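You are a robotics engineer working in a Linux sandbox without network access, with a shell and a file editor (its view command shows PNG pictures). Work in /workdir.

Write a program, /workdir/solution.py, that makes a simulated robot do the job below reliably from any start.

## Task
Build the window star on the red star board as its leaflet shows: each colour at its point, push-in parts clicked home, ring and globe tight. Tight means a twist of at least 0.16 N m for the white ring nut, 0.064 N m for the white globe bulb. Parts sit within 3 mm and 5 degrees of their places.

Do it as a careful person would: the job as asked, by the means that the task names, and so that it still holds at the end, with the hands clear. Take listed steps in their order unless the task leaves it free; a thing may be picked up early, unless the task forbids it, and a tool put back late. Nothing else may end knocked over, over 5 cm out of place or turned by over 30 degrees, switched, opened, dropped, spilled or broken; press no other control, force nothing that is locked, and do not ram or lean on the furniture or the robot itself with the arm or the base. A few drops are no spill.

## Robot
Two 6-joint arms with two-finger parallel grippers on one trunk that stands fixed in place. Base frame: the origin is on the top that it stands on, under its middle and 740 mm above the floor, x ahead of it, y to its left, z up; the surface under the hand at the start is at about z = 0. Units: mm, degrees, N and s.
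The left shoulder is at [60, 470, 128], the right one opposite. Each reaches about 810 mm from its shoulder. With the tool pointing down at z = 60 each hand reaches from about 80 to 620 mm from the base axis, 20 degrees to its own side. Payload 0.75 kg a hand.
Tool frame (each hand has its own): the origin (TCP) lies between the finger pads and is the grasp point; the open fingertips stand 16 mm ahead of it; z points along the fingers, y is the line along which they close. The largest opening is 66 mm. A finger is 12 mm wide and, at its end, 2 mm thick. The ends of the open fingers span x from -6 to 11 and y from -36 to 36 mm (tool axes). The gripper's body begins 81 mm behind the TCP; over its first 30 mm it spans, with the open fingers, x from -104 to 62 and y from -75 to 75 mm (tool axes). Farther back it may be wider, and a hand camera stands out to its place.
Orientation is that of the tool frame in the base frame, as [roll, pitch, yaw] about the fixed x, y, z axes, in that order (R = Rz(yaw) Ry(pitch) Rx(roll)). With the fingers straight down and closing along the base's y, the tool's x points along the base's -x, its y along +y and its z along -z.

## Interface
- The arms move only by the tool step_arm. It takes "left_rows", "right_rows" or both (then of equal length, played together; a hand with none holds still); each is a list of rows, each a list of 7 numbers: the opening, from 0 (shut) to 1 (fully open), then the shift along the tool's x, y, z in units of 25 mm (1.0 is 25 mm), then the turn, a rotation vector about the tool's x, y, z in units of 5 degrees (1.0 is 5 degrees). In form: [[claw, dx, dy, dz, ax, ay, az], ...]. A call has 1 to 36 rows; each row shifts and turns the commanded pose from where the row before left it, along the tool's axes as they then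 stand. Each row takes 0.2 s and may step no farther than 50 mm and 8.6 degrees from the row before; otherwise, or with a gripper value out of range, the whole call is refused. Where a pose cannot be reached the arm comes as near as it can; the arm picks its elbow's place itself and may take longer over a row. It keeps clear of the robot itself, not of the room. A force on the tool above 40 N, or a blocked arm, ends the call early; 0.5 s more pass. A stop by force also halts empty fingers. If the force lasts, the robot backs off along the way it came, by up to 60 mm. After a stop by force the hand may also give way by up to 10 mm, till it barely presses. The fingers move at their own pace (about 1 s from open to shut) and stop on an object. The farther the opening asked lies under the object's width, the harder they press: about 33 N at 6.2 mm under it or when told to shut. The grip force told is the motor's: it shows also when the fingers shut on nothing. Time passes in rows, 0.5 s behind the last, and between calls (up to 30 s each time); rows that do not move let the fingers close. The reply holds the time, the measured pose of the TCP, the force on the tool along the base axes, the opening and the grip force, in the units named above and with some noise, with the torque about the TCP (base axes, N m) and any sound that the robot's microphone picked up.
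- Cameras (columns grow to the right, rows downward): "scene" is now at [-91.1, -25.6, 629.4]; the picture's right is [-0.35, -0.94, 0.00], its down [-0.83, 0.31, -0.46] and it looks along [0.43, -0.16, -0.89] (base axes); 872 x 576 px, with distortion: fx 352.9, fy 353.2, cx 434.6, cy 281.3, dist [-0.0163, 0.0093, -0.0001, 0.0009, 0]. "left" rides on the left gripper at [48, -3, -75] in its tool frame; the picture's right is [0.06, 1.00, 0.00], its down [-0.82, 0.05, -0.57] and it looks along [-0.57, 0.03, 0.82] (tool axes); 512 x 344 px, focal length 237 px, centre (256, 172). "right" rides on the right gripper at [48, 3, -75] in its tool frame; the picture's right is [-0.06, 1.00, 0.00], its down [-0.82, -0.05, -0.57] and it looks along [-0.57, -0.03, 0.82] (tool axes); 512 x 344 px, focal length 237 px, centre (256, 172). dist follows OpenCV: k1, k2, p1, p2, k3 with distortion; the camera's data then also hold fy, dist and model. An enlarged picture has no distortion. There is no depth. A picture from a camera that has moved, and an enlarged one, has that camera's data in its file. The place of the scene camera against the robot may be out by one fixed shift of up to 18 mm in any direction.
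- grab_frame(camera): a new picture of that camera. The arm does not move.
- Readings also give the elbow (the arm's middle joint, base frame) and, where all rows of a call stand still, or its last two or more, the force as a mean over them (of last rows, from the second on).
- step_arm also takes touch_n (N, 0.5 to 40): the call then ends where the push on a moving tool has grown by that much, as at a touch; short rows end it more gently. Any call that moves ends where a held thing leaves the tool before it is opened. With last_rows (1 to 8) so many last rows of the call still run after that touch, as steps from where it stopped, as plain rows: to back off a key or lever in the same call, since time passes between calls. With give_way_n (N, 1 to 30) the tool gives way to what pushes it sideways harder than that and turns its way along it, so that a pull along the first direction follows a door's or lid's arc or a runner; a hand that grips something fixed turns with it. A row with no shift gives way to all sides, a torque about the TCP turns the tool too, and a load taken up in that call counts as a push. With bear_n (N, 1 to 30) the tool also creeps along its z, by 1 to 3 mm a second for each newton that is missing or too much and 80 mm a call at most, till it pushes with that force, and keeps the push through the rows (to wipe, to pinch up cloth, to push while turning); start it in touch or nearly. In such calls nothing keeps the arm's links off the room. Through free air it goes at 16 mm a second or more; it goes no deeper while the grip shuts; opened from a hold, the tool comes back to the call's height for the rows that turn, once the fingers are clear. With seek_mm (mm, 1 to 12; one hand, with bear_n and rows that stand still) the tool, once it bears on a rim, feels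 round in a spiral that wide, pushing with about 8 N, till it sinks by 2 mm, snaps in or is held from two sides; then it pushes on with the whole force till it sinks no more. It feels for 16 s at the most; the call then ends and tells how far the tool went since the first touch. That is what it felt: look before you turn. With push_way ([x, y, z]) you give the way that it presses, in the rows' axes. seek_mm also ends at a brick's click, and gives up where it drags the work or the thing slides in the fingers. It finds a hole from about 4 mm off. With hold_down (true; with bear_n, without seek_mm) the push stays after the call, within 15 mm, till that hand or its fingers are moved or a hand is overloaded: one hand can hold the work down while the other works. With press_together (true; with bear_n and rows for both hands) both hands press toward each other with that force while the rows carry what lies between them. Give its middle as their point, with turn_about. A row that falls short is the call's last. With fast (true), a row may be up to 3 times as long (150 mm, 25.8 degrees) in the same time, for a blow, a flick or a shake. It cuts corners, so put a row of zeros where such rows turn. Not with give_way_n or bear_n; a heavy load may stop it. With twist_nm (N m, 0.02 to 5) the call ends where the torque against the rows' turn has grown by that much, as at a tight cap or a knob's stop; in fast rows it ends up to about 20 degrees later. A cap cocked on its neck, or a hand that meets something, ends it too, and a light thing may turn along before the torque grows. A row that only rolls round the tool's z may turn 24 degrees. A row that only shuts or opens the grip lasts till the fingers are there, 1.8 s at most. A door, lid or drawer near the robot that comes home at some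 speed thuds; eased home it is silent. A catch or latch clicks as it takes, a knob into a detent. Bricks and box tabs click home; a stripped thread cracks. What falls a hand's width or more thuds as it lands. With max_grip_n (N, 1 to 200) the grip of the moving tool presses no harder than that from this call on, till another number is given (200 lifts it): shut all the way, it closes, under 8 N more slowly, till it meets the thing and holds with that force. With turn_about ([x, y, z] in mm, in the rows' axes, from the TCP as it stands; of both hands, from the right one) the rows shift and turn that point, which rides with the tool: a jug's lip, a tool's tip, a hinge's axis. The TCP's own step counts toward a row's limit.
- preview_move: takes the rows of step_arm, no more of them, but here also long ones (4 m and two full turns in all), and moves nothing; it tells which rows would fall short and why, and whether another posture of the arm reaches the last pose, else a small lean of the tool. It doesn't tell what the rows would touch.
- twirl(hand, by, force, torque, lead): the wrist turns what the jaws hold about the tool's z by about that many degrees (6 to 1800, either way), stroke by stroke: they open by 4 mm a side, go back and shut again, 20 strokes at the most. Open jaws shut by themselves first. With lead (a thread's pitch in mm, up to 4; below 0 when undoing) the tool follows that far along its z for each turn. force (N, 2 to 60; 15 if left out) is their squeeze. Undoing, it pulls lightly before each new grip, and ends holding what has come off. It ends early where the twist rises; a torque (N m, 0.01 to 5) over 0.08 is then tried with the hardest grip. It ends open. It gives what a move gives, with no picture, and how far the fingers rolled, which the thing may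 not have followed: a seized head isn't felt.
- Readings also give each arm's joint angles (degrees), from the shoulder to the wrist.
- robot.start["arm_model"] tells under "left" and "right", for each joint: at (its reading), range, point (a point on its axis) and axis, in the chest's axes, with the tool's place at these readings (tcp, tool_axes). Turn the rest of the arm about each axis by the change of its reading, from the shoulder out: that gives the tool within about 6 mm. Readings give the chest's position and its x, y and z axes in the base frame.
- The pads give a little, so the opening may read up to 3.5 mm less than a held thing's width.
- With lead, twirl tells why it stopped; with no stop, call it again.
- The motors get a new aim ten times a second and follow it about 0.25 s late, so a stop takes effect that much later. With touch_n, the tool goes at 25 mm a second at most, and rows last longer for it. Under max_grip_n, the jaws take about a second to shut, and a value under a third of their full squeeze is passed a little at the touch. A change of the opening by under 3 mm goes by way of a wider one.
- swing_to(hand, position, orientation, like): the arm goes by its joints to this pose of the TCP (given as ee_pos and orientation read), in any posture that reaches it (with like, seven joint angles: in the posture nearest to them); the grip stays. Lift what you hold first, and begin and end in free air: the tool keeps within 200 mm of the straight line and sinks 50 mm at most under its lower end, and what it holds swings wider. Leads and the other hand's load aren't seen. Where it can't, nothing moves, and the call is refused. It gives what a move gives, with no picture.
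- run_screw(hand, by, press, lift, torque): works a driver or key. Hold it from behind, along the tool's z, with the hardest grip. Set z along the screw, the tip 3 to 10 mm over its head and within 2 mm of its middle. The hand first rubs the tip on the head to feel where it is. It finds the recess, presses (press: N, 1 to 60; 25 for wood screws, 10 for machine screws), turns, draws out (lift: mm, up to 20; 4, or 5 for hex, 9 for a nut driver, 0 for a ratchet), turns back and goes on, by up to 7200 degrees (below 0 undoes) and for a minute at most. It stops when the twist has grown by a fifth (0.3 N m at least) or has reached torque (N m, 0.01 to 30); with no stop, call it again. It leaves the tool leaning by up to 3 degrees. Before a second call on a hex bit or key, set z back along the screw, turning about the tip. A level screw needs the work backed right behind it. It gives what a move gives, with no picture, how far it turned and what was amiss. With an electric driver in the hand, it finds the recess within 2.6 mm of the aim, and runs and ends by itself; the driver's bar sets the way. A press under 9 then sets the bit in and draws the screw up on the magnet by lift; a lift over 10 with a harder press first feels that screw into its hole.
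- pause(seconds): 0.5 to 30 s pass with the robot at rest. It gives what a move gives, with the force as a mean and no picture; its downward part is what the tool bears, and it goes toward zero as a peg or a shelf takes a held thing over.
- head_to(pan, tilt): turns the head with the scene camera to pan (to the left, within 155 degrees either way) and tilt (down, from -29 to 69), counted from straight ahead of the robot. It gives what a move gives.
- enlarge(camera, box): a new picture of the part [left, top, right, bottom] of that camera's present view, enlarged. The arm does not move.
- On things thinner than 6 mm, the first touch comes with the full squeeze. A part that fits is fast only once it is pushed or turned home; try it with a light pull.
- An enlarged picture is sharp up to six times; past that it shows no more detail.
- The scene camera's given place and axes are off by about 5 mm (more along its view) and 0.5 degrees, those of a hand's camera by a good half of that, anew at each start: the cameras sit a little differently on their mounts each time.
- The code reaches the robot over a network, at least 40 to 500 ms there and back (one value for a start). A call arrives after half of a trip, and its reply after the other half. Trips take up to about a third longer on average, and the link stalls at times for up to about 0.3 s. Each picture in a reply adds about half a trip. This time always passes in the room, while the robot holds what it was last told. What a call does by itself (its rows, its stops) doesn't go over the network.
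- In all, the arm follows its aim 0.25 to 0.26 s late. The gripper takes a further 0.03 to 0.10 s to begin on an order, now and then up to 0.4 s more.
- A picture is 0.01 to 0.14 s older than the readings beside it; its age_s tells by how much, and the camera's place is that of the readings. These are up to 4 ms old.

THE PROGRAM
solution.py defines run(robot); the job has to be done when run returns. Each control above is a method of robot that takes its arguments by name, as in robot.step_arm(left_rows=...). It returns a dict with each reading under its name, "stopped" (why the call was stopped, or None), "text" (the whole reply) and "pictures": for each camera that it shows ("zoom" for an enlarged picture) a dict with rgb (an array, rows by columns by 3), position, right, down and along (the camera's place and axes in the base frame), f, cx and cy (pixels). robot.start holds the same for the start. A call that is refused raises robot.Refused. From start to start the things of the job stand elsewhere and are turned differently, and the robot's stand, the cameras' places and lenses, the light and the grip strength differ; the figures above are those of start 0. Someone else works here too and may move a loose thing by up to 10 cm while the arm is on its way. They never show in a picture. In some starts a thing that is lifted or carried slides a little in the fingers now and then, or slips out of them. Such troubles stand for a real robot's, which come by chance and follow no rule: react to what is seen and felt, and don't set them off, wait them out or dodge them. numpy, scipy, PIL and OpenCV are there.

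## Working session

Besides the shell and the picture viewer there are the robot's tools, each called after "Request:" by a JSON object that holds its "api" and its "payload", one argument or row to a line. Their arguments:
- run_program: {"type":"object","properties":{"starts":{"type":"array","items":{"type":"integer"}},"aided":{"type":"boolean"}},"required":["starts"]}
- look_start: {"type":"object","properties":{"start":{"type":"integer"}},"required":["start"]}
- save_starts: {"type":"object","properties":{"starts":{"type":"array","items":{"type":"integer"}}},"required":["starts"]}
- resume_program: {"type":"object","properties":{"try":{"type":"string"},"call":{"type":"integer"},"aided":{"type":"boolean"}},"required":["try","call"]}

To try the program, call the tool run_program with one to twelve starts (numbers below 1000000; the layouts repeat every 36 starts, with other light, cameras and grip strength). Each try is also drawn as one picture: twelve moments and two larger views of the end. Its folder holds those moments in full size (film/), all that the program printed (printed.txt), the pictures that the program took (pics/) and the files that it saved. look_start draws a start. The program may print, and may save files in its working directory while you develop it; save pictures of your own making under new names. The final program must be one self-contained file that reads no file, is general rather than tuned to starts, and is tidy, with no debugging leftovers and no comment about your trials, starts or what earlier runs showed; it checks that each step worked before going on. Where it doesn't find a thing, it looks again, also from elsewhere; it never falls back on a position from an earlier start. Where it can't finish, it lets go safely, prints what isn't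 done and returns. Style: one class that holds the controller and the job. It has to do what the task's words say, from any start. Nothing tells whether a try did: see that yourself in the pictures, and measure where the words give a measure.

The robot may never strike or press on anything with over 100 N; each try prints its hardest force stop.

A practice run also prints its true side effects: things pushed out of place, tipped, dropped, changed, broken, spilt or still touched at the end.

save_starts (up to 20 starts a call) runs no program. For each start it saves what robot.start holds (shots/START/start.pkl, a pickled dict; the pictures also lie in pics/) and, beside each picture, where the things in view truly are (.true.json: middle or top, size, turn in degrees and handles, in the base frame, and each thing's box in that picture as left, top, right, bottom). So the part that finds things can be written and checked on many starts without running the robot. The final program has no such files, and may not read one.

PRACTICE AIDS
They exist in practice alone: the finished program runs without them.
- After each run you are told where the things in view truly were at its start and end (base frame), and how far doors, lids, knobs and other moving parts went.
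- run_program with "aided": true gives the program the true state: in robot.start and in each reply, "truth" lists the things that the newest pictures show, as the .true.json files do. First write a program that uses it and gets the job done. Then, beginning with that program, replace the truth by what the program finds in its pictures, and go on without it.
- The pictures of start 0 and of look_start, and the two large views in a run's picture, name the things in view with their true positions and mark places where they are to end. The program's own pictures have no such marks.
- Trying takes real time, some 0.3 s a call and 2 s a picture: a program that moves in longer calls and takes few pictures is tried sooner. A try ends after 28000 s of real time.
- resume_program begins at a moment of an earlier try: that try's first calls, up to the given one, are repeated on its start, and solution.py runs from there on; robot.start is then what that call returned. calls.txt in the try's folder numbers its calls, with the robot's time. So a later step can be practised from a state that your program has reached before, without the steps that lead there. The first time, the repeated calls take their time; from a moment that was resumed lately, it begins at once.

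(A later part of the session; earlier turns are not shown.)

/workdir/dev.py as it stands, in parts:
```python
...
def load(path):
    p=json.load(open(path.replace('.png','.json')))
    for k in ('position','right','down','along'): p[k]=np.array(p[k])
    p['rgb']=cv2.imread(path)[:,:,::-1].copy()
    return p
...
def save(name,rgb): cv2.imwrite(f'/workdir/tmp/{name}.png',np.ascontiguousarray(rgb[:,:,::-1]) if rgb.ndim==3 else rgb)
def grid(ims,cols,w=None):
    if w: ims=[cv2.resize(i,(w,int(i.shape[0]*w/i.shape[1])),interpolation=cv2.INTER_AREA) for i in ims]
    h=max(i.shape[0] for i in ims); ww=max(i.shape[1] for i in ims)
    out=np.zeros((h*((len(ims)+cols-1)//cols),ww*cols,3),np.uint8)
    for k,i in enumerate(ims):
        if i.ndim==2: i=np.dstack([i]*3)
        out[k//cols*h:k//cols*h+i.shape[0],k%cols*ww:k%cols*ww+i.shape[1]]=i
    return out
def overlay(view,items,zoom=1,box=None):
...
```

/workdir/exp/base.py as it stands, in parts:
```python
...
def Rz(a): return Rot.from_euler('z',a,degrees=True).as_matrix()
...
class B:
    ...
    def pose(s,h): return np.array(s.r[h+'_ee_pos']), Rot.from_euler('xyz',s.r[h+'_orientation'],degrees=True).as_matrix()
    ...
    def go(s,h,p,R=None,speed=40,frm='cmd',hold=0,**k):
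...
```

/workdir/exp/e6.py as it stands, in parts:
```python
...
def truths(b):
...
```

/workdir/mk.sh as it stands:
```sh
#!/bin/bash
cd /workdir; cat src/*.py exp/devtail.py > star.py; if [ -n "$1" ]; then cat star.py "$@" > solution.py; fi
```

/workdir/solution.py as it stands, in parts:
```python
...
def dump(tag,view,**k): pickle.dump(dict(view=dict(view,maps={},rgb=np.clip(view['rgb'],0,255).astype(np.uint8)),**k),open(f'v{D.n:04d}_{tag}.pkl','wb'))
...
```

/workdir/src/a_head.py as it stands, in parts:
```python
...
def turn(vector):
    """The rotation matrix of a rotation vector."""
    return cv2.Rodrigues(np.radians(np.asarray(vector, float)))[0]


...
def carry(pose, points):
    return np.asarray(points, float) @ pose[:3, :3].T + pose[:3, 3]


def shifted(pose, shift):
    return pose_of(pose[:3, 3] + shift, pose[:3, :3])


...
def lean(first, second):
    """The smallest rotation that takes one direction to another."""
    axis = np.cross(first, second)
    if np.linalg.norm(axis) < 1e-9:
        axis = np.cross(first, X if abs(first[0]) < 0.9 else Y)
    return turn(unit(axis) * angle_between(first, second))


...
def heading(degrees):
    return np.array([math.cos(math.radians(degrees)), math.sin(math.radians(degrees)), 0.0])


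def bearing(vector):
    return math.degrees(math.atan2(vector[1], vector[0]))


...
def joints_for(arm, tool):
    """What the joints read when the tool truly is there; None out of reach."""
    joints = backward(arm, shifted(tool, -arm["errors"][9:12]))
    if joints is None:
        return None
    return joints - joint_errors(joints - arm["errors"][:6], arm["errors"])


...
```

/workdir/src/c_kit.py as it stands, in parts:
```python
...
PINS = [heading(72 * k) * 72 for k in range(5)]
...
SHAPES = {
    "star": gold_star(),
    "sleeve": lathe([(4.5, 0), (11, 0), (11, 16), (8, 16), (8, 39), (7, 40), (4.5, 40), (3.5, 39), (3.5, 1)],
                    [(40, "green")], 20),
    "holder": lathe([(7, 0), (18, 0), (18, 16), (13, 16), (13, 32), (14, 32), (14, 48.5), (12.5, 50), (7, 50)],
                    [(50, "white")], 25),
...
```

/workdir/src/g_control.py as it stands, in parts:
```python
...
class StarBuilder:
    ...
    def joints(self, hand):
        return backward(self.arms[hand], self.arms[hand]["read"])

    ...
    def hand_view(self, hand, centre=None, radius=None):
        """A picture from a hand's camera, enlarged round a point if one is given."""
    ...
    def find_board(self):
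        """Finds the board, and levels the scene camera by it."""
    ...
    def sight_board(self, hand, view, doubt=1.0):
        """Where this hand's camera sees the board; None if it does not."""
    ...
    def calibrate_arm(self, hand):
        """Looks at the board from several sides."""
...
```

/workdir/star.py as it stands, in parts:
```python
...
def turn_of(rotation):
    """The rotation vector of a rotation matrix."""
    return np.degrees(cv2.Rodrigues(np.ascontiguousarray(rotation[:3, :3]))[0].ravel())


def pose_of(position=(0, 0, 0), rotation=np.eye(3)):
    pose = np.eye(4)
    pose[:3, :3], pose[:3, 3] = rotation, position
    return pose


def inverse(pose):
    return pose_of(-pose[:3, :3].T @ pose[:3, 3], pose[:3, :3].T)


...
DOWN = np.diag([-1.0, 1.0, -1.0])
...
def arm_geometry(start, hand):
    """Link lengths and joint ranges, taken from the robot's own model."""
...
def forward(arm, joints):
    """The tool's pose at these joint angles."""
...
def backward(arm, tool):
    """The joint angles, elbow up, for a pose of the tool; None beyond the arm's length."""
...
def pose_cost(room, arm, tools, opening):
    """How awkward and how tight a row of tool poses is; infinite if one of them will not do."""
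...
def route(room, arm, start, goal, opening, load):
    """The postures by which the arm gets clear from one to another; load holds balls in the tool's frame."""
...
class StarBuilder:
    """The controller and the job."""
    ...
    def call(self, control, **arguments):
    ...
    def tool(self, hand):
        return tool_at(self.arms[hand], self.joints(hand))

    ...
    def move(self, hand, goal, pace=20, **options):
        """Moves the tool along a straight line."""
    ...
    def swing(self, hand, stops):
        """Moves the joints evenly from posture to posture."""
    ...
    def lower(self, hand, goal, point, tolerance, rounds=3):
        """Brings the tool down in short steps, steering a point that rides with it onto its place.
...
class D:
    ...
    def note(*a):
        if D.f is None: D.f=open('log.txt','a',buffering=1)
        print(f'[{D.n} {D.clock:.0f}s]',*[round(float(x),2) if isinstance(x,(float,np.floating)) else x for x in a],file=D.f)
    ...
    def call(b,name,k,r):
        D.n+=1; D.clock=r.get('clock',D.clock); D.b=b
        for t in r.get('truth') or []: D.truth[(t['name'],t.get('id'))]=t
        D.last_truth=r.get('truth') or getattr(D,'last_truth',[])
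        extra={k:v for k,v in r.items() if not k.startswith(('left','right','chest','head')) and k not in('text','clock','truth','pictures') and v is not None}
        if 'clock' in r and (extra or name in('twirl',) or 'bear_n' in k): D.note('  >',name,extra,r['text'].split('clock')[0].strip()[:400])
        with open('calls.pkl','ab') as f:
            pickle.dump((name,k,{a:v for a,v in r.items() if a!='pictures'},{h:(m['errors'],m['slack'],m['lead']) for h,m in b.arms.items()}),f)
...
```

```bash
cd /workdir && grep -v -e lower -e fingers runs/010_start2/log.txt | tr -s ' ' | head -90
```

```text
[6 3s] board [367.39 -84.93 12.25] [-0.1 -0.1 0.56] 0.86
[11 3s] parts 16
[13 9s] sight [ 9.03 -6.1 -1.32 -1.22 0. 2.16] 0.92 125.76
[15 12s] sight [-0.07 1.21 -0.52 -0.61 -0.79 -0.41] 0.97 112.37
[17 17s] sight [-0.67 -0.32 1.08 -0.04 0.05 -0.15] 0.96 99.35
[19 20s] sight [-0.12 0.68 1.35 0.07 -0.15 -0.14] 0.96 157.93
[19 20s] PICK fuse [ 179.64 -162.76 3. ] 0.39 90 0 0
[21 23s] look [-0.62 0. -0.92 -0.05 -0.01 -1. ] 0.4 0.31
[27 30s] before [ 3.32 -0.1 14.82] [-1. 0. 0.]
[29 34s] grip 4.9 33.4
[32 38s] sight [ 0.39 -0.1 -0.13 -0.22 -0.13 -0.32] 0.99 31.75
[33 38s] held [ 0.19 0.2 -0.87 -0. 2.24 -0.21] 0.66 0.66
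[41 46s] push 2.5 [-0.02 2.12 6.15] [3.2 6.1 4.6] 4.9
[42 47s] push 5.0 [0.09 1.92 5.35] [2.6 5.6 6.5] 4.9
[43 48s] push 7.5 [0.09 2.12 4.85] [2.2 6.3 7.4] 4.9
[44 48s] push 10.0 [-0.02 2.76 2.96] [2.4 8.5 8.3] 4.9
[45 49s] > step_arm {'heard': 'snap'} 
[45 49s] push 12.5 [-0.19 2.97 2.16] [ 1.8 6.5 12.2] 4.9
[46 50s] push 15.0 [-0.19 3.07 1.76] [ 1.5 6.4 13.2] 4.9
[47 51s] push 17.5 [0.02 3.19 1.26] [ 1. 4.6 16.3] 4.9
[48 52s] push 20.0 [0.02 3.29 1.06] [ 0.5 4. 20.7] 4.9
[49 53s] push 22.5 [0.05 3.31 1.07] [-1.2 2.4 23.6] 4.9
[50 53s] held [ 0.19 -0.02 -0.87 0.04 2.65 0.43] 0.67 0.67
[55 57s] after [ 0.37 -0.15 -1.94 -0.92 -0.02 -1.34] 0.41 0.4
[55 57s] truth [([334.0, -81.0, 30.0], 1)]
[55 57s] STATE fuse
[55 57s] PICK holder [ 260.68 -473.99 36. ] 0.13 15 0 45
[57 61s] look [-0.86 -0.73 3.06 0.23 0.11 0. ] 0.32 0.44
[63 68s] before [ 7.36 -0.08 25.79] [-0.26 0. -0.97]
[65 71s] grip 26.3 32.1
[68 77s] sight [-0.26 -0.14 0.78 0.11 0.07 -0.01] 0.75 50.86
[69 77s] held [ 0.6 -0.05 -1.95 0.1 1.45 -0.03] 0.38 0.39
[76 85s] push 2.5 [ 0.18 1.54 16.58] [2.3 3.9 2.2] 26.3
[77 86s] push 5.0 [-0.43 1.11 14.47] [1. 4.1 4.3] 26.3
[78 86s] push 7.5 [-0.01 1.72 14.37] [2.4 4.7 8.3] 26.3
[79 87s] push 10.0 [ 1.1 3.01 14.49] [2.2 5.1 9.2] 26.3
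[80 88s] push 12.5 [ 1.52 3.53 14.4 ] [1.6 3.8 9.5] 26.3
[81 89s] push 15.0 [ 2.21 4.3 14.11] [ 0.7 3.3 10.3] 26.3
[82 90s] push 17.5 [ 3.36 5.53 13.53] [ 1.2 3.4 11.4] 26.3
[83 91s] push 20.0 [ 4.37 6.81 13.26] [ 2. 4.4 12.2] 26.3
[84 92s] push 22.5 [ 4.99 7.62 12.87] [ 1.1 5.2 14.2] 26.3
[85 92s] push 25.0 [ 6.09 8.71 12.21] [ 2. 4.7 15.5] 26.3
[86 93s] push 27.5 [ 6.98 9.58 11.83] [ 2.6 3.7 16.6] 26.3
[87 94s] push 30.0 [ 7.92 10.6 11.34] [ 2.9 5.6 16.4] 26.3
[88 95s] push 32.5 [ 9.01 11.16 10.66] [ 3.3 6.1 17.8] 26.3
[89 96s] push 35.0 [10.57 12.29 9.8 ] [ 3.3 5.9 19.1] 26.4
[90 97s] push 37.5 [11.1 10.94 4.76] [ 2.9 5.9 18.7] 26.7
[91 98s] push 40.0 [11.22 11.14 4.77] [ 3.7 5.2 21.5] 26.4
[92 98s] push 42.5 [11.44 11.56 4.69] [ 1.6 2.4 25.1] 26.5
[93 98s] held [ 0.02 -0.76 2.87 1.17 3.51 -0.38] 0.14 0.06
[98 103s] after [-1.45 -1.51 3.85 -2.25 1.84 -0. ] 0.17 0.21
[98 103s] truth [([381.0, -77.0, 53.0], 24)]
[98 103s] STATE holder
[98 103s] PICK sleeve [ 317.66 -266.42 31. ] 0.33 15 45 30
[100 105s] look [-0.34 -0.55 -0.02 -0. -0. 0. ] 0.0 0.0
[106 112s] before [ 4.29 -0.4 15. ] [-0.26 -0. -0.97]
[108 116s] grip 0.0 25.7
[111 120s] sight [-0.04 0.83 -0.48 0.2 0.27 -0.14] 0.97 60.34
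[112 120s] held [ 0.31 0.21 -0.46 1.02 4.5 -0.32] 0.07 0.03
[126 136s] push 2.5 [ 0.1 -0.05 12.66] [ 0. 0. -0.6] 0.0
[127 137s] push 5.0 [ 0.01 -0.06 10.46] [ 0.8 -0.2 -0.2] 0.0
[128 138s] push 7.5 [-0.18 -0.18 8.26] [-0.3 0.2 -0.6] 0.0
[129 139s] push 10.0 [-0.33 -0.32 6.35] [-0.4 -0.3 -0.4] 0.0
[130 139s] push 12.5 [0.33 0.49 3.75] [ 0.3 -0.5 -0.3] 0.0
[131 140s] push 15.0 [0.15 0.27 0.75] [-0.4 0.2 0.3] 0.0
[132 141s] push 17.5 [ 0.16 0.45 -1.55] [ 0.3 -0.2 0.6] 0.0
[133 142s] push 20.0 [ 0.27 0.64 -4.05] [ 0.4 0.6 -0.3] 0.0
[134 143s] push 22.5 [ 0.19 0.33 -5.24] [ 0. -0.5 5.3] 0.0
[135 144s] push 25.0 [ 0.29 0.33 -5.24] [-3.7 -2. 6.9] 0.0
[136 145s] push 27.5 [ 0.29 0.33 -5.34] [-3.9 -3.7 10.8] 0.0
[137 145s] push 30.0 [ 0.29 0.37 -5.34] [-6.2 -5.5 13.9] 0.0
[138 146s] push 32.5 [ 0.38 0.47 -5.32] [-5.5 -5.6 15.5] 0.0
[139 147s] push 35.0 [ 0.49 0.52 -5.31] [-7.7 -5.3 16. ] 0.0
[140 148s] push 37.5 [ 0.44 0.54 -5.31] [-9.3 -8.5 19.4] 0.0
[141 149s] push 40.0 [ 0.47 0.61 -5.29] [-11.9 -9.5 22.8] 0.0
[142 149s] held [ 0.54 1.11 -0.34 -1.04 -1.12 0.35] 0.07 0.0
[147 153s] after [-1.08 -0.85 0.31 0.57 0.72 -0. ] 0.05 0.01
[147 153s] truth []
[147 153s] STATE sleeve
[147 153s] PICK sleeve [ 315.71 -477.45 31. ] 0.35 15 0 60
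[149 158s] look [-0.21 -1.32 0.72 -0.3 -0.07 -0. ] 0.46 0.76
[155 164s] before [ 3.93 0.34 15.82] [-0.26 0. -0.97]
[157 168s] grip 14.8 32.4
[160 174s] sight [ 0.1 -0.43 0.3 0.16 0.01 -0.01] 0.83 50.83
[161 174s] held [-1.35 -0.34 -1.45 -0.19 -0.79 0.05] 0.47 0.68
[169 182s] push 2.5 [-0.22 -0.61 12.62] [-5.5 -7.6 0.5] 14.6
[170 183s] push 5.0 [ 0.19 -0.28 11.1 ] [ -8.3 -11.1 1.8] 14.6
[171 184s] push 7.5 [-0.15 -0.26 7.3 ] [ -8. -11.3 1.2] 14.6
[172 185s] push 10.0 [-0.24 -0.63 4.79] [-6.4 -7.7 2.7] 14.6
[173 186s] push 12.5 [-0.21 -0.1 3.3 ] [-5.2 -8.8 3. ] 14.6
```

```bash
cd /workdir && grep -v -e lower -e fingers runs/010_start2/log.txt | tr -s ' ' | sed -n '91,140p'; grep lower runs/010_start2/log.txt | tr -s ' ' | head -16; cat >> dev.py <<'EOF'
def dumps(run,pat='*',half=36,px=400,cols=4,name='a',maxn=20):
    import star as S
    ims=[]
    for f in sorted(sum([glob.glob(f'/workdir/runs/{run}/v{p}.pkl') for p in pat.split()],[]))[:maxn]:
        d=pickle.load(open(f,'rb')); k=f[:-4].split('_')[-1]
        im=overlay(d['view'],[(S.SHAPES[k],d['pose'])],box=(d['pose'][:3,3],half if k!='star' else 130,px)); im=cv2.resize(im,(px,px))
        cv2.putText(im,f.split('start')[-1][:-4],(3,14),0,.5,(255,255,0),1,cv2.LINE_AA); ims.append(im)
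    save(name,grid(ims,cols))
EOF
python -c "
from dev import *
dumps('010_start2','00[2-7]* 0149* 0161* 016[5-9]*')"
```

```text
[174 187s] push 15.0 [ 0.19 -0.09 0.89] [-6. -7.8 4.1] 14.6
[175 188s] > step_arm {'heard': 'snap'} 
[175 188s] push 17.5 [-0.55 -0.57 0. ] [-7.6 -8.5 7.1] 14.6
[176 188s] push 20.0 [-0.55 -0.47 0. ] [-7. -8.5 10.5] 14.6
[177 189s] push 22.5 [-0.37 -0.35 -0.1 ] [-8.5 -8.6 13.5] 14.6
[178 190s] push 25.0 [-0.24 -0.11 -0.09] [-10.1 -11.2 15.5] 14.6
[179 191s] push 27.5 [ 0.13 0.59 -0.07] [-10.2 -13.6 17.9] 14.6
[180 192s] push 30.0 [ 0.3 0.88 -0.15] [-10.8 -13.8 18.3] 14.6
[181 193s] push 32.5 [ 0.43 1.13 -0.14] [-11.6 -14.1 19.5] 14.6
[182 194s] push 35.0 [ 0.64 1.43 -0.2 ] [-11.9 -14.4 21.3] 14.6
[183 194s] push 37.5 [ 0.85 1.43 -0.5 ] [-14.3 -17.3 22.4] 14.6
[184 194s] held [ 0.36 0.03 -0.54 -0.11 1.52 0.03] 0.41 0.54
[189 199s] after [-0.1 -0.46 -0.31 -2.05 1.1 0. ] 0.43 0.43
[189 199s] truth [([396.0, -16.0, 43.0], 0)]
[189 199s] STATE sleeve
[189 199s] PICK sleeve [ 279.35 -337.8 31. ] 0.1 0 30 60
[191 202s] look [ 0.33 -0.33 -0.09 -0.22 0.17 -0. ] 0.45 0.76
[197 209s] before [ 3.86 0.1 14.69] [-0. 0. -1.]
[199 213s] grip 14.4 28.5
[202 218s] sight [ 0.95 0.73 0.08 -0.32 -0.27 -0.05] 0.89 38.24
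[203 218s] held [-1.53 -0.02 0.5 0.71 1.46 -0.01] 0.31 0.16
[211 226s] push 2.5 [-0.09 0.14 13.22] [4.3 9.4 2.5] 14.4
[212 227s] push 5.0 [-0.24 0.13 10.11] [4.1 7.7 1.9] 14.4
[213 228s] push 7.5 [ 0.28 -0. 8.11] [ 6.8 10.2 1.9] 14.4
[214 228s] push 10.0 [-0.14 -0.37 5.5 ] [3.4 5. 1. ] 14.4
[215 229s] push 12.5 [-0.14 -0.45 2.3 ] [4.1 8.4 2.2] 14.4
[216 230s] push 15.0 [ 0.21 -0.38 1.79] [5.6 7.5 3.1] 14.4
[217 231s] push 17.5 [ 0.09 -0.49 -0.9 ] [4.5 6.2 3.9] 14.4
[218 232s] > step_arm {'heard': 'snap'} 
[218 232s] push 20.0 [-0.14 -0.54 -1.9 ] [4.1 6.1 6. ] 14.6
[219 233s] push 22.5 [-0.06 -0.32 -2.01] [ 4.3 6.9 12.4] 14.4
[220 234s] push 25.0 [ 0.03 -0.17 -2. ] [ 4.2 7.8 14.4] 14.4
[221 234s] push 27.5 [ 0.06 -0.02 -1.99] [ 3.6 6.4 16.5] 14.4
[222 235s] push 30.0 [ 0.1 0.03 -1.99] [ 2.8 5.1 18.7] 14.4
[223 236s] push 32.5 [ 0.36 0.53 -2.68] [ 2.6 3.6 19.8] 14.6
[224 237s] push 35.0 [ 0.7 0.88 -3.37] [ 0.8 1.1 20.4] 14.6
[225 238s] push 37.5 [ 0.7 0.98 -3.57] [-0.3 -0.5 22.4] 14.4
[226 238s] held [ 0.67 -0.01 -0.38 0.22 4.85 0.01] 0.35 0.25
[231 242s] after [ 0.04 0.08 -0.25 -1.64 1.01 -0. ] 0.49 0.55
[231 242s] truth [([396.0, -16.0, 43.0], 0), ([316.0, -42.0, 43.0], 0)]
[231 242s] STATE sleeve
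[24 27s] lower [-0.09 -0.11 -4.82]
[25 28s] lower [-0.2 -0.3 -3.42]
[26 29s] lower [ 0.06 0.39 -1.82]
[35 40s] lower [ 0.63 0.11 -3.54]
[36 42s] lower [ 0.22 0.21 -3.64]
[37 42s] lower [-0.25 0.8 -2.25]
[38 44s] lower [-0.23 0.82 0.06]
[39 45s] lower [-0.42 -0.38 -0.04]
[60 65s] lower [ 0.27 -0.04 -5.2 ]
[61 66s] lower [-0.64 -0.31 -3.6 ]
[62 67s] lower [ 0.38 -0.18 -1.89]
[72 82s] lower [-0.66 1.83 -2.95]
[73 82s] lower [ 0.34 0.28 -3.75]
[74 84s] lower [-0.08 -0.54 -3.26]
[103 109s] lower [-0.33 0.4 -4.51]
[104 110s] lower [ 0.37 0.22 -3.9 ]
```

View /workdir/tmp/a.png

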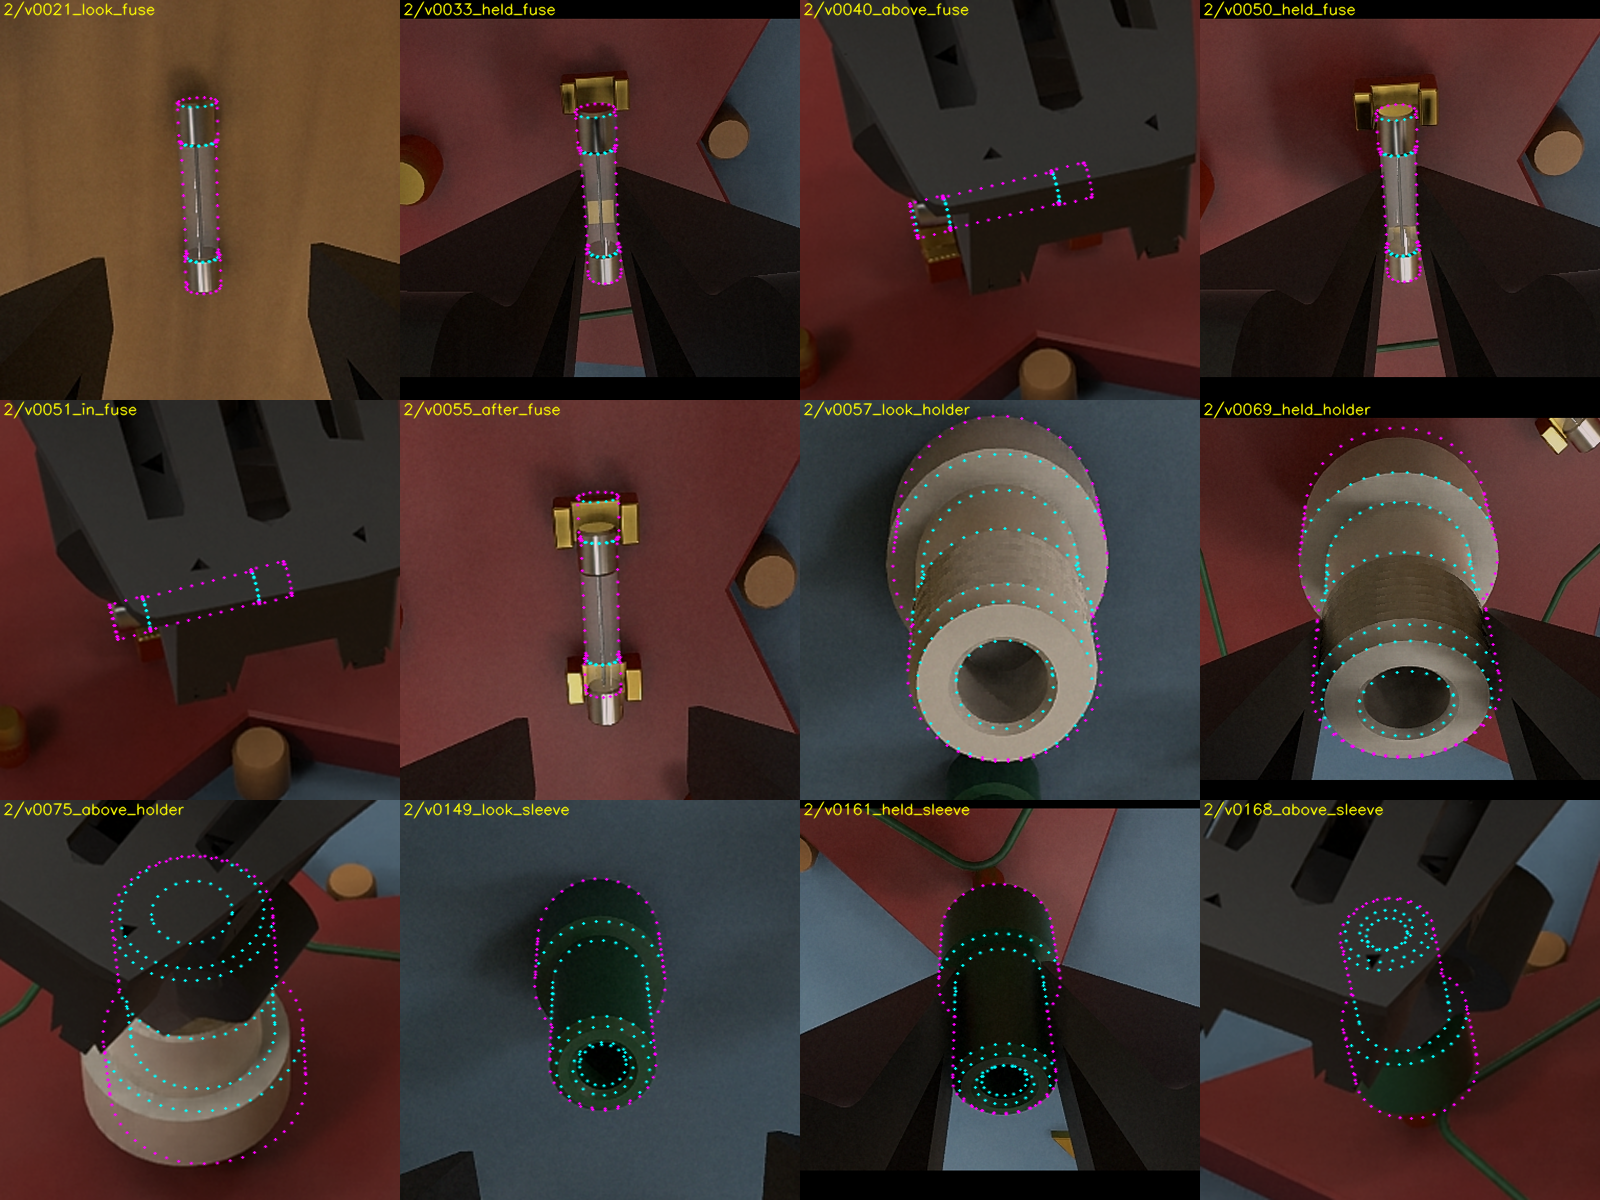

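```bash
cd /workdir
cat > exp/e2.py <<'EOF'

def run(robot):
    b=B(robot); h='right'; arm=arm_geometry(robot.start,h)
    b.go(h,[350,-150,200],Rz(30)@DOWN)
    b.open[h]=0
    b.go(h,[395,-110,80],Rz(30)@DOWN)
    aim=backward(arm,pose_of(*b.cmd[h])); L=[]
    def step(dqs,tag,**k):
        nonlocal aim
        rows=[]
        for dq in dqs:
            d=inverse(forward(arm,aim))@forward(arm,aim+dq); aim=aim+dq
            rows.append([0.0,*map(float,d[:3,3]/25),*map(float,turn_of(d)/5)])
        r=b.call('step_arm',right_rows=rows,**k)
        L.append((tag,r['clock'],aim.copy(),backward(arm,pose_of(*b.pose(h))),r['right_ee_pos']))
    E=np.eye(6)
    for name,tw in (('none',[]),('r1.5',[E[5]*1.5,E[5]*-1.5]),('r6',[E[5]*6,E[5]*-6]),('sh',[E[1]*-.6,E[1]*.6]),('fast',[])):
      for j in (4,3):
        for s in [0]+[1]*7+[-1]*7: step([E[j]*.12*s]+tw+[E[0]*0],f'{name}_{j}',**({'fast':True} if name=='fast' else {}))
    pickle.dump(L,open('L.pkl','wb'))
EOF
cat star.py exp/base.py exp/e2.py > solution.py
```

```text
(no output)
```

Request:
{"api": "run_program", "payload": {
  "starts": [2]
}}

```text
start 2: the program ran to its end; ended at 198 s after 152 calls; force stops 0; side effects: none; picture: runs/011_start2/film.png
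truly, at the start (base frame, mm): gold star middle [389.0, 194.0, 19.0], turned -80.0 degrees; silver reflector cup middle [267.0, -398.0, 18.0], turned 180.0 degrees; silver reflector cup middle [199.0, -285.0, 7.0], turned -73.0 degrees; silver reflector cup middle [487.0, -564.0, 7.0], turned 27.0 degrees; silver reflector cup middle [181.0, -410.0, 7.0], turned 148.0 degrees; silver reflector cup middle [430.0, -244.0, 18.0], turned 70.0 degrees; glass fuse middle [184.0, -161.0, 3.0], turned 98.0 degrees; white lamp holder middle [262.0, -473.0, 36.0], turned 163.0 degrees; white ring nut middle [367.0, -334.0, 17.0], turned -15.0 degrees; white globe bulb middle [294.0, -576.0, 30.0], turned -159.0 degrees; green lamp sleeve middle [321.0, -266.0, 31.0], turned -11.0 degrees; yellow push-in bulb middle [451.0, -301.0, 38.0], turned -92.0 degrees; green lamp sleeve middle [317.0, -477.0, 31.0], turned -163.0 degrees; red push-in bulb middle [226.0, -203.0, 27.0], turned -170.0 degrees; green lamp sleeve middle [282.0, -337.0, 31.0], turned 135.0 degrees; blue push-in bulb middle [516.0, -365.0, 38.0], turned 139.0 degrees
truly, at the end (base frame, mm): gold star middle [389.0, 194.0, 19.0], turned -80.0 degrees; silver reflector cup middle [267.0, -398.0, 18.0], turned 180.0 degrees; silver reflector cup middle [199.0, -285.0, 7.0], turned -73.0 degrees; silver reflector cup middle [487.0, -564.0, 7.0], turned 27.0 degrees; silver reflector cup middle [181.0, -410.0, 7.0], turned 148.0 degrees; silver reflector cup middle [430.0, -244.0, 18.0], turned 70.0 degrees; glass fuse middle [184.0, -161.0, 3.0], turned 98.0 degrees; white lamp holder middle [262.0, -473.0, 36.0], turned 163.0 degrees; white ring nut middle [367.0, -334.0, 17.0], turned -15.0 degrees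; white globe bulb middle [294.0, -576.0, 30.0], turned -159.0 degrees; green lamp sleeve middle [321.0, -266.0, 31.0], turned -11.0 degrees; yellow push-in bulb middle [451.0, -301.0, 38.0], turned -92.0 degrees; green lamp sleeve middle [317.0, -477.0, 31.0], turned -163.0 degrees; red push-in bulb middle [226.0, -203.0, 27.0], turned -170.0 degrees; green lamp sleeve middle [282.0, -337.0, 31.0], turned 135.0 degrees; blue push-in bulb middle [516.0, -365.0, 38.0], turned 139.0 degrees
```

```bash
cd /workdir && cat > tmp/v.py <<'EOF'
import sys; sys.path[:0]=['/workdir']
from dev import *
L=pickle.load(open(sorted(glob.glob('runs/*/L.pkl'))[-1],'rb'))
for t in dict.fromkeys(x[0] for x in L):
    l=[x for x in L if x[0]==t]; j=int(t[-1])
    for k in ([j] if t[:2] not in ('no','r6') else {4:(4,2,1),3:(3,0,5)}[j]): print(f'{t:8}',k,' '.join(f'{100*(x[3]-l[0][3])[k]:4.0f}' for x in l))
EOF
python tmp/v.py
```

```text
none_4   4    0   -9   -7    6   25   29   28   28   26   26   42   -2   -1   -1    2
none_4   2    0   -0   -5   -8  -27  -37  -38  -38  -37  -37  -46  -42  -44  -44  -51
none_4   1    0    0    3    5   15   21   23   23   23   23   35   34   35   35   39
none_3   3    0   -3   27   27   27   23   47   47   47   47   47   50   50   21   21
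none_3   0    0    1   -1   -1   -1   -1    3    2    3    2    2    1   -0   -4   -4
none_3   5    0    2   -7   -7   -7   -6   11   10   11   10   10    8   18   12   12
r1.5_4   4    0   12   23   33   65   74   73   83   71   59   56   58   41   19   24
r1.5_3   3    0    7    9   30   59   43   62   89   88   65   36   48   23    3    3
r6_4     4    0   11   10   29   42   15   69   80   65   55   19   31    4   13  -19
r6_4     2    0    3   10    8    8   15   11   11   14   22   14   13   21   15   22
r6_4     1    0   -1   -4   -2   -2   -2    2    1    1   -4   -1    0   -3    1   -2
r6_3     3    0   27   20   46   44   56   50   73   70   66   59   27   11   17   -3
r6_3     0    0   -1    0    1    1    2    1   -1   -0   -1    0    2   -1   -0    1
r6_3     5    0    3    5  -20   30    8   18   31   32   -7  -15   36   37  -14   12
sh_4     4    0   11   52   70   46   86   80  104   85   52   41   41    9   -0   47
sh_3     3    0   30   20   27   46   50   53   72   69   69   63   32   33    3    6
fast_4   4    0    0    0   10   19   18   61   63   64   61   40   41   44   39   40
fast_3   3    0    0    0   23   23   23   73   73   73   40   43   43   43   23   23
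```

```bash
cd /workdir && cat > exp/e4.py <<'EOF'
def raw(b,hand,aims,rest=1):
    arm=b.arms[hand]; A=[arm['aim']]+list(aims)+[aims[-1]]*rest
    steps=[inverse(a)@c for a,c in zip(A,A[1:])]
    b.call('step_arm',right_rows=[np.r_[1,s[:3,3]/25,turn_of(s)/5].tolist() for s in steps]); arm['aim']=A[-1]
def run(robot):
    b=StarBuilder(robot); rng=np.random.default_rng(int(robot.start['right_ee_pos'][0])); hand='right'; arm=b.arms[hand]; out=[]
    for i in range(40):
        p=np.array([372,-85,rng.choice([45,75,110])])+PINS[i%5]*rng.uniform(.7,1); o=bearing(p-arm['shoulder']); var=i%4
        T=pose_of(p,turn(Z*o)@turn(Y*-(15 if rng.random()<.5 or i%5<2 else 0))@DOWN@turn(Z*rng.uniform(-40,40)))
        b.swing(hand,[joints_for(arm,shifted(T,Z*25+rng.normal(0,1,3)))]); t0=D.clock; tip=Z*34
        miss=lambda: carry(T,tip)-carry(b.tool(hand),tip); E=[]
        if var==0:
            b.lower(hand,T,tip,.6); E.append(miss()); b.move(hand,shifted(b.tool(hand),-Z*3),free=False)
        else:
            b.move(hand,shifted(T,Z*4),8,rest=1); E.append(miss())
            for k in range(5):
                m=miss(); A=shifted(arm['aim'],m); side=heading(o+90); outw=heading(o)
                if var==1: raw(b,hand,[shifted(A,Z*22+side*7),shifted(A,Z*24+side*7),shifted(A,Z*16),shifted(A,Z*8),shifted(A,Z*3),A])
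                if var==2: raw(b,hand,[shifted(A,Z*20+side*7+outw*5),shifted(A,Z*20+side*7+outw*5)]+[shifted(A,(Z*20+side*7+outw*5)*f) for f in (.6,.3,.12,0)])
                if var==3:
                    A=shifted(arm['aim'],Z*m[2]*.6); w=carry(A,-Z*arm['hand']); t=carry(A,tip); R=lean(t-w,t-w+m*[1,1,0]); A=pose_of(w+R@(A[:3,3]-w),R@A[:3,:3])
                    raw(b,hand,[A@pose_of(rotation=turn(Z*1.5)),A])
                E.append(miss())
                if np.linalg.norm(miss()[:2])<.5 and abs(miss()[2])<1.5: break
            raw(b,hand,[shifted(arm['aim'],-Z*3)],0)
        t=D.clock-t0; E.append(miss()); raw(b,hand,[shifted(arm['aim'],-Z*3)],0); E.append(miss())
        out.append((var,o,np.array(E),t))
    pickle.dump(out,open('L.pkl','wb'))
EOF
./mk.sh exp/e4.py
```

```text
(no output)
```

Request:
{"api": "run_program", "payload": {
  "starts": [2,3]
}}

```text
start 2: the program ran to its end; ended at 442 s after 301 calls; force stops 1, the hardest at 45 N; side effects: none; picture: runs/012_start2/film.png
truly, at the start (base frame, mm): gold star middle [389.0, 194.0, 19.0], turned -80.0 degrees; silver reflector cup middle [267.0, -398.0, 18.0], turned 180.0 degrees; silver reflector cup middle [199.0, -285.0, 7.0], turned -73.0 degrees; silver reflector cup middle [487.0, -564.0, 7.0], turned 27.0 degrees; silver reflector cup middle [181.0, -410.0, 7.0], turned 148.0 degrees; silver reflector cup middle [430.0, -244.0, 18.0], turned 70.0 degrees; glass fuse middle [184.0, -161.0, 3.0], turned 98.0 degrees; white lamp holder middle [262.0, -473.0, 36.0], turned 163.0 degrees; white ring nut middle [367.0, -334.0, 17.0], turned -15.0 degrees; white globe bulb middle [294.0, -576.0, 30.0], turned -159.0 degrees; green lamp sleeve middle [321.0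, -266.0, 31.0], turned -11.0 degrees; yellow push-in bulb middle [451.0, -301.0, 38.0], turned -92.0 degrees; green lamp sleeve middle [317.0, -477.0, 31.0], turned -163.0 degrees; red push-in bulb middle [226.0, -203.0, 27.0], turned -170.0 degrees; green lamp sleeve middle [282.0, -337.0, 31.0], turned 135.0 degrees; blue push-in bulb middle [516.0, -365.0, 38.0], turned 139.0 degrees
truly, at the end (base frame, mm): gold star middle [389.0, 194.0, 19.0], turned -80.0 degrees; silver reflector cup middle [267.0, -398.0, 18.0], turned 180.0 degrees; silver reflector cup middle [199.0, -285.0, 7.0], turned -73.0 degrees; silver reflector cup middle [487.0, -564.0, 7.0], turned 27.0 degrees; silver reflector cup middle [181.0, -410.0, 7.0], turned 148.0 degrees; silver reflector cup middle [430.0, -244.0, 18.0], turned 70.0 degrees; glass fuse middle [184.0, -161.0, 3.0], turned 98.0 degrees; white lamp holder middle [262.0, -473.0, 36.0], turned 163.0 degrees; white ring nut middle [367.0, -334.0, 17.0], turned -15.0 degrees; white globe bulb middle [294.0, -576.0, 30.0], turned -159.0 degrees; green lamp sleeve middle [321.0, -266.0, 31.0], turned -11.0 degrees; yellow push-in bulb middle [451.0, -301.0, 38.0], turned -92.0 degrees; green lamp sleeve middle [317.0, -477.0, 31.0], turned -163.0 degrees; red push-in bulb middle [226.0, -203.0, 27.0], turned -170.0 degrees; green lamp sleeve middle [282.0, -337.0, 31.0], turned 135.0 degrees; blue push-in bulb middle [516.0, -365.0, 38.0], turned 139.0 degrees

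start 3: the program ran to its end; ended at 483 s after 328 calls; force stops 0; side effects: none; picture: runs/012_start3/film.png
truly, at the start (base frame, mm): gold star middle [404.0, 210.0, 19.0], turned -90.0 degrees; silver reflector cup middle [230.0, -522.0, 14.0], turned -166.0 degrees; silver reflector cup middle [211.0, -191.0, 7.0], turned 142.0 degrees; silver reflector cup middle [309.0, -526.0, 18.0], turned 26.0 degrees; silver reflector cup middle [209.0, -322.0, 7.0], turned -77.0 degrees; silver reflector cup middle [299.0, -430.0, 18.0], turned 8.0 degrees; glass fuse middle [213.0, 25.0, 3.0], turned 44.0 degrees; white lamp holder middle [335.0, -365.0, 36.0], turned -29.0 degrees; white ring nut middle [109.0, -298.0, 6.0], turned 102.0 degrees; white globe bulb middle [508.0, -422.0, 41.0], turned 75.0 degrees; green lamp sleeve middle [393.0, -332.0, 31.0], turned 118.0 degrees; yellow push-in bulb middle [268.0, -374.0, 38.0], turned -119.0 degrees; green lamp sleeve middle [327.0, -289.0, 31.0], turned -173.0 degrees; red push-in bulb middle [495.0, -512.0, 38.0], turned -153.0 degrees; green lamp sleeve middle [217.0, -252.0, 20.0], turned -58.0 degrees; blue push-in bulb middle [430.0, -241.0, 38.0], turned 79.0 degrees
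truly, at the end (base frame, mm): gold star middle [404.0, 210.0, 19.0], turned -90.0 degrees; silver reflector cup middle [230.0, -522.0, 14.0], turned -166.0 degrees; silver reflector cup middle [211.0, -191.0, 7.0], turned 142.0 degrees; silver reflector cup middle [309.0, -526.0, 18.0], turned 26.0 degrees; silver reflector cup middle [209.0, -322.0, 7.0], turned -77.0 degrees; silver reflector cup middle [299.0, -430.0, 18.0], turned 8.0 degrees; glass fuse middle [213.0, 25.0, 3.0], turned 44.0 degrees; white lamp holder middle [335.0, -365.0, 36.0], turned -29.0 degrees; white ring nut middle [109.0, -298.0, 6.0], turned 102.0 degrees; white globe bulb middle [508.0, -422.0, 41.0], turned 75.0 degrees; green lamp sleeve middle [393.0, -332.0, 31.0], turned 118.0 degrees; yellow push-in bulb middle [268.0, -374.0, 38.0], turned -119.0 degrees; green lamp sleeve middle [327.0, -289.0, 31.0], turned -173.0 degrees; red push-in bulb middle [495.0, -512.0, 38.0], turned -153.0 degrees; green lamp sleeve middle [217.0, -252.0, 20.0], turned -58.0 degrees; blue push-in bulb middle [430.0, -241.0, 38.0], turned 79.0 degrees
```

```bash
cd /workdir && python - <<'EOF'
from dev import *
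L=sum([pickle.load(open(f,'rb')) for f in glob.glob('runs/012*/L.pkl')],[])
for v in range(4):
    l=[x for x in L if x[0]==v]
    E=np.array([np.hypot(e[-3:,0],e[-3:,1]) for a,o,e,t in l]); print(v,'rms',np.sqrt((E**2).mean(0)),'max',E.max(0),'t',np.mean([x[3] for x in l]).round(1),'z',np.array([x[2][-3,2] for x in l]).std().round(2),[len(x[2])-3 for x in l])
    if v: print('   first',np.array([np.hypot(*x[2][1,:2]) for x in l]).round(1))
EOF
```

```text
0 rms [0.43 0.54 0.65] max [0.74 1.08 0.91] t 8.5 z 0.86 [0, 0, 0, 0, 0, 0, 0, 0, 0, 0, 0, 0, 0, 0, 0, 0, 0, 0, 0, 0]
1 rms [0.74 0.8  0.88] max [2.49 2.48 2.4 ] t 9.9 z 1.61 [5, 2, 4, 4, 5, 5, 1, 5, 1, 3, 5, 2, 2, 5, 4, 4, 1, 5, 1, 5]
   first [3.1 2.3 0.8 3.4 2.1 4.2 0.2 3.3 0.5 1.  3.6 3.2 0.7 3.4 1.9 3.8 0.3 1.1 0.4 1.4]
2 rms [0.57 0.64 0.87] max [1.06 1.12 1.64] t 10.1 z 0.81 [5, 3, 2, 2, 3, 5, 5, 5, 2, 3, 5, 5, 3, 3, 5, 3, 2, 2, 3, 5]
   first [0.6 0.9 2.6 1.2 1.4 4.  2.2 3.9 3.7 0.6 1.4 1.  4.9 2.6 2.  1.9 2.2 3.9 1.6 1.2]
3 rms [0.65 0.76 1.51] max [1.36 1.56 3.26] t 6.7 z 1.12 [1, 5, 2, 1, 5, 1, 3, 5, 3, 2, 5, 5, 5, 4, 5, 5, 2, 1, 1, 2]
   first [0.2 0.5 0.9 0.4 0.8 0.4 1.3 1.  0.8 0.5 1.6 0.6 0.6 1.3 0.7 1.3 1.  0.3 0.1 0.9]
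```

```bash
cd /workdir
cat > exp/e7.py <<'EOF'
def run(robot):
    b=StarBuilder(robot); hand='right'; arm=b.arms[hand]
    b.move('right',pose_of([250,-500,330],DOWN),45)
    b.find_board(); truths(b); b.calibrate_arm(hand)
    room=b.room(); g=np.array([(x,y,45,22) for x in range(180,540,20) for y in range(-600,-190,20)]); room['balls']=np.r_[room['balls'],g]
    for kind in ('holder','sleeve','nut','cup','globe','yellow','red'):
      for tilt,back,z in ((50,70,45),(50,70,90),(0,0,110),(-25,0,110)):
        c=[]
        for part in [p for p in b.parts if p['kind']==kind]:
          for s in range(0,360,15):
            T=pose_of(part['c']*[1,1,0]-heading(s)*back+Z*z,turn(Z*s)@turn(Y*-tilt)@DOWN); c.append((pose_cost(room,arm,[T],66),T,part))
        cost,T,part=min(c,key=lambda x:x[0]); D.note(kind,tilt,cost)
        if cost==math.inf: continue
        b.swing(hand,route(room,arm,b.joints(hand),joints_for(arm,T),66,None))
        v=b.hand_view(hand,part['c'],36); dump('side_'+kind,v,pose=part['pose'])
    for s,p in ((90,[-40,0,28]),(30,[0,0,30]),(50,PINS[3]+Z*30)):
        p=carry(b.board,p); b.swing(hand,route(room,arm,b.joints(hand),joints_for(arm,pose_of(p+Z*35-heading(s)*30,turn(Z*s)@turn(Y*-35)@DOWN)),66,None))
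        b.sight_board(hand,b.hand_view(hand)); dump('pin',b.hand_view(hand,p,22),pose=pose_of(p),board=b.board)
EOF
./mk.sh exp/e6.py exp/e7.py
```

```text
(no output)
```

Request:
{"api": "run_program", "payload": {
  "starts": [0,3],
  "aided": true
}}

```text
start 0: the program ran to its end; ended at 148 s after 72 calls; force stops 0; side effects: none; picture: runs/013_start0/film.png
truly, at the start (base frame, mm): gold star middle [404.0, 210.0, 19.0], turned -90.0 degrees; silver reflector cup middle [231.0, -189.0, 15.0], turned -25.0 degrees; silver reflector cup middle [390.0, -572.0, 7.0], turned -136.0 degrees; silver reflector cup middle [280.0, -388.0, 18.0], turned 171.0 degrees; silver reflector cup middle [440.0, -501.0, 18.0], turned 31.0 degrees; silver reflector cup middle [405.0, -255.0, 18.0], turned -90.0 degrees; glass fuse middle [229.0, -128.0, 3.0], turned 103.0 degrees; white lamp holder middle [269.0, -330.0, 36.0], turned -119.0 degrees; white ring nut middle [356.0, -464.0, 17.0], turned -138.0 degrees; white globe bulb middle [313.0, -259.0, 41.0], turned -29.0 degrees; green lamp sleeve middle [194.0, -370.0, 20.0], turned -174.0 degrees; yellow push-in bulb middle [206.0, -521.0, 27.0], turned -13.0 degrees; green lamp sleeve middle [467.0, -284.0, 31.0], turned 113.0 degrees; red push-in bulb middle [514.0, -562.0, 27.0], turned 42.0 degrees; green lamp sleeve middle [298.0, -517.0, 31.0], turned 31.0 degrees; blue push-in bulb middle [384.0, -403.0, 38.0], turned 119.0 degrees
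truly, at the end (base frame, mm): gold star middle [404.0, 210.0, 19.0], turned -90.0 degrees; silver reflector cup middle [231.0, -189.0, 15.0], turned -25.0 degrees; silver reflector cup middle [280.0, -388.0, 18.0], turned 171.0 degrees; silver reflector cup middle [440.0, -501.0, 18.0], turned 30.0 degrees; glass fuse middle [229.0, -128.0, 3.0], turned 103.0 degrees; white lamp holder middle [269.0, -330.0, 36.0], turned -119.0 degrees; white globe bulb middle [313.0, -259.0, 41.0], turned -29.0 degrees; green lamp sleeve middle [194.0, -370.0, 20.0], turned -174.0 degrees; yellow push-in bulb middle [206.0, -521.0, 27.0], turned -13.0 degrees; green lamp sleeve middle [467.0, -284.0, 31.0], turned 113.0 degrees; red push-in bulb middle [514.0, -562.0, 27.0], turned 42.0 degrees; green lamp sleeve middle [463.0, -558.0, 20.0], turned -82.0 degrees; orange push-in bulb middle [448.0, -390.0, 38.0], turned 117.0 degrees; green lamp sleeve middle [224.0, -269.0, 20.0], turned 178.0 degrees; purple push-in bulb middle [448.0, -240.0, 38.0], turned 68.0 degrees; red star board middle [396.0, -85.0, 23.0], turned -90.0 degrees

start 3: the program ran to its end; ended at 137 s after 74 calls; force stops 0; side effects: none; picture: runs/013_start3/film.png
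truly, at the start (base frame, mm): gold star middle [404.0, 210.0, 19.0], turned -90.0 degrees; silver reflector cup middle [230.0, -522.0, 14.0], turned -166.0 degrees; silver reflector cup middle [211.0, -191.0, 7.0], turned 142.0 degrees; silver reflector cup middle [309.0, -526.0, 18.0], turned 26.0 degrees; silver reflector cup middle [209.0, -322.0, 7.0], turned -77.0 degrees; silver reflector cup middle [299.0, -430.0, 18.0], turned 8.0 degrees; glass fuse middle [213.0, 25.0, 3.0], turned 44.0 degrees; white lamp holder middle [335.0, -365.0, 36.0], turned -29.0 degrees; white ring nut middle [109.0, -298.0, 6.0], turned 102.0 degrees; white globe bulb middle [508.0, -422.0, 41.0], turned 75.0 degrees; green lamp sleeve middle [393.0, -332.0, 31.0], turned 118.0 degrees; yellow push-in bulb middle [268.0, -374.0, 38.0], turned -119.0 degrees; green lamp sleeve middle [327.0, -289.0, 31.0], turned -173.0 degrees; red push-in bulb middle [495.0, -512.0, 38.0], turned -153.0 degrees; green lamp sleeve middle [217.0, -252.0, 20.0], turned -58.0 degrees; blue push-in bulb middle [430.0, -241.0, 38.0], turned 79.0 degrees
truly, at the end (base frame, mm): gold star middle [404.0, 210.0, 19.0], turned -90.0 degrees; silver reflector cup middle [230.0, -522.0, 14.0], turned -166.0 degrees; silver reflector cup middle [211.0, -191.0, 7.0], turned 142.0 degrees; silver reflector cup middle [309.0, -526.0, 18.0], turned 26.0 degrees; silver reflector cup middle [209.0, -322.0, 7.0], turned -77.0 degrees; silver reflector cup middle [299.0, -430.0, 18.0], turned 8.0 degrees; glass fuse middle [213.0, 25.0, 3.0], turned 44.0 degrees; white lamp holder middle [335.0, -365.0, 36.0], turned -29.0 degrees; white ring nut middle [109.0, -298.0, 6.0], turned 102.0 degrees; white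 globe bulb middle [508.0, -422.0, 41.0], turned 75.0 degrees; yellow push-in bulb middle [268.0, -374.0, 38.0], turned -119.0 degrees; red push-in bulb middle [495.0, -512.0, 38.0], turned -153.0 degrees; green lamp sleeve middle [217.0, -252.0, 20.0], turned -58.0 degrees; blue push-in bulb middle [430.0, -241.0, 38.0], turned 79.0 degrees; green lamp sleeve middle [266.0, -255.0, 31.0], turned 125.0 degrees; purple push-in bulb middle [424.0, -522.0, 38.0], turned -73.0 degrees
```

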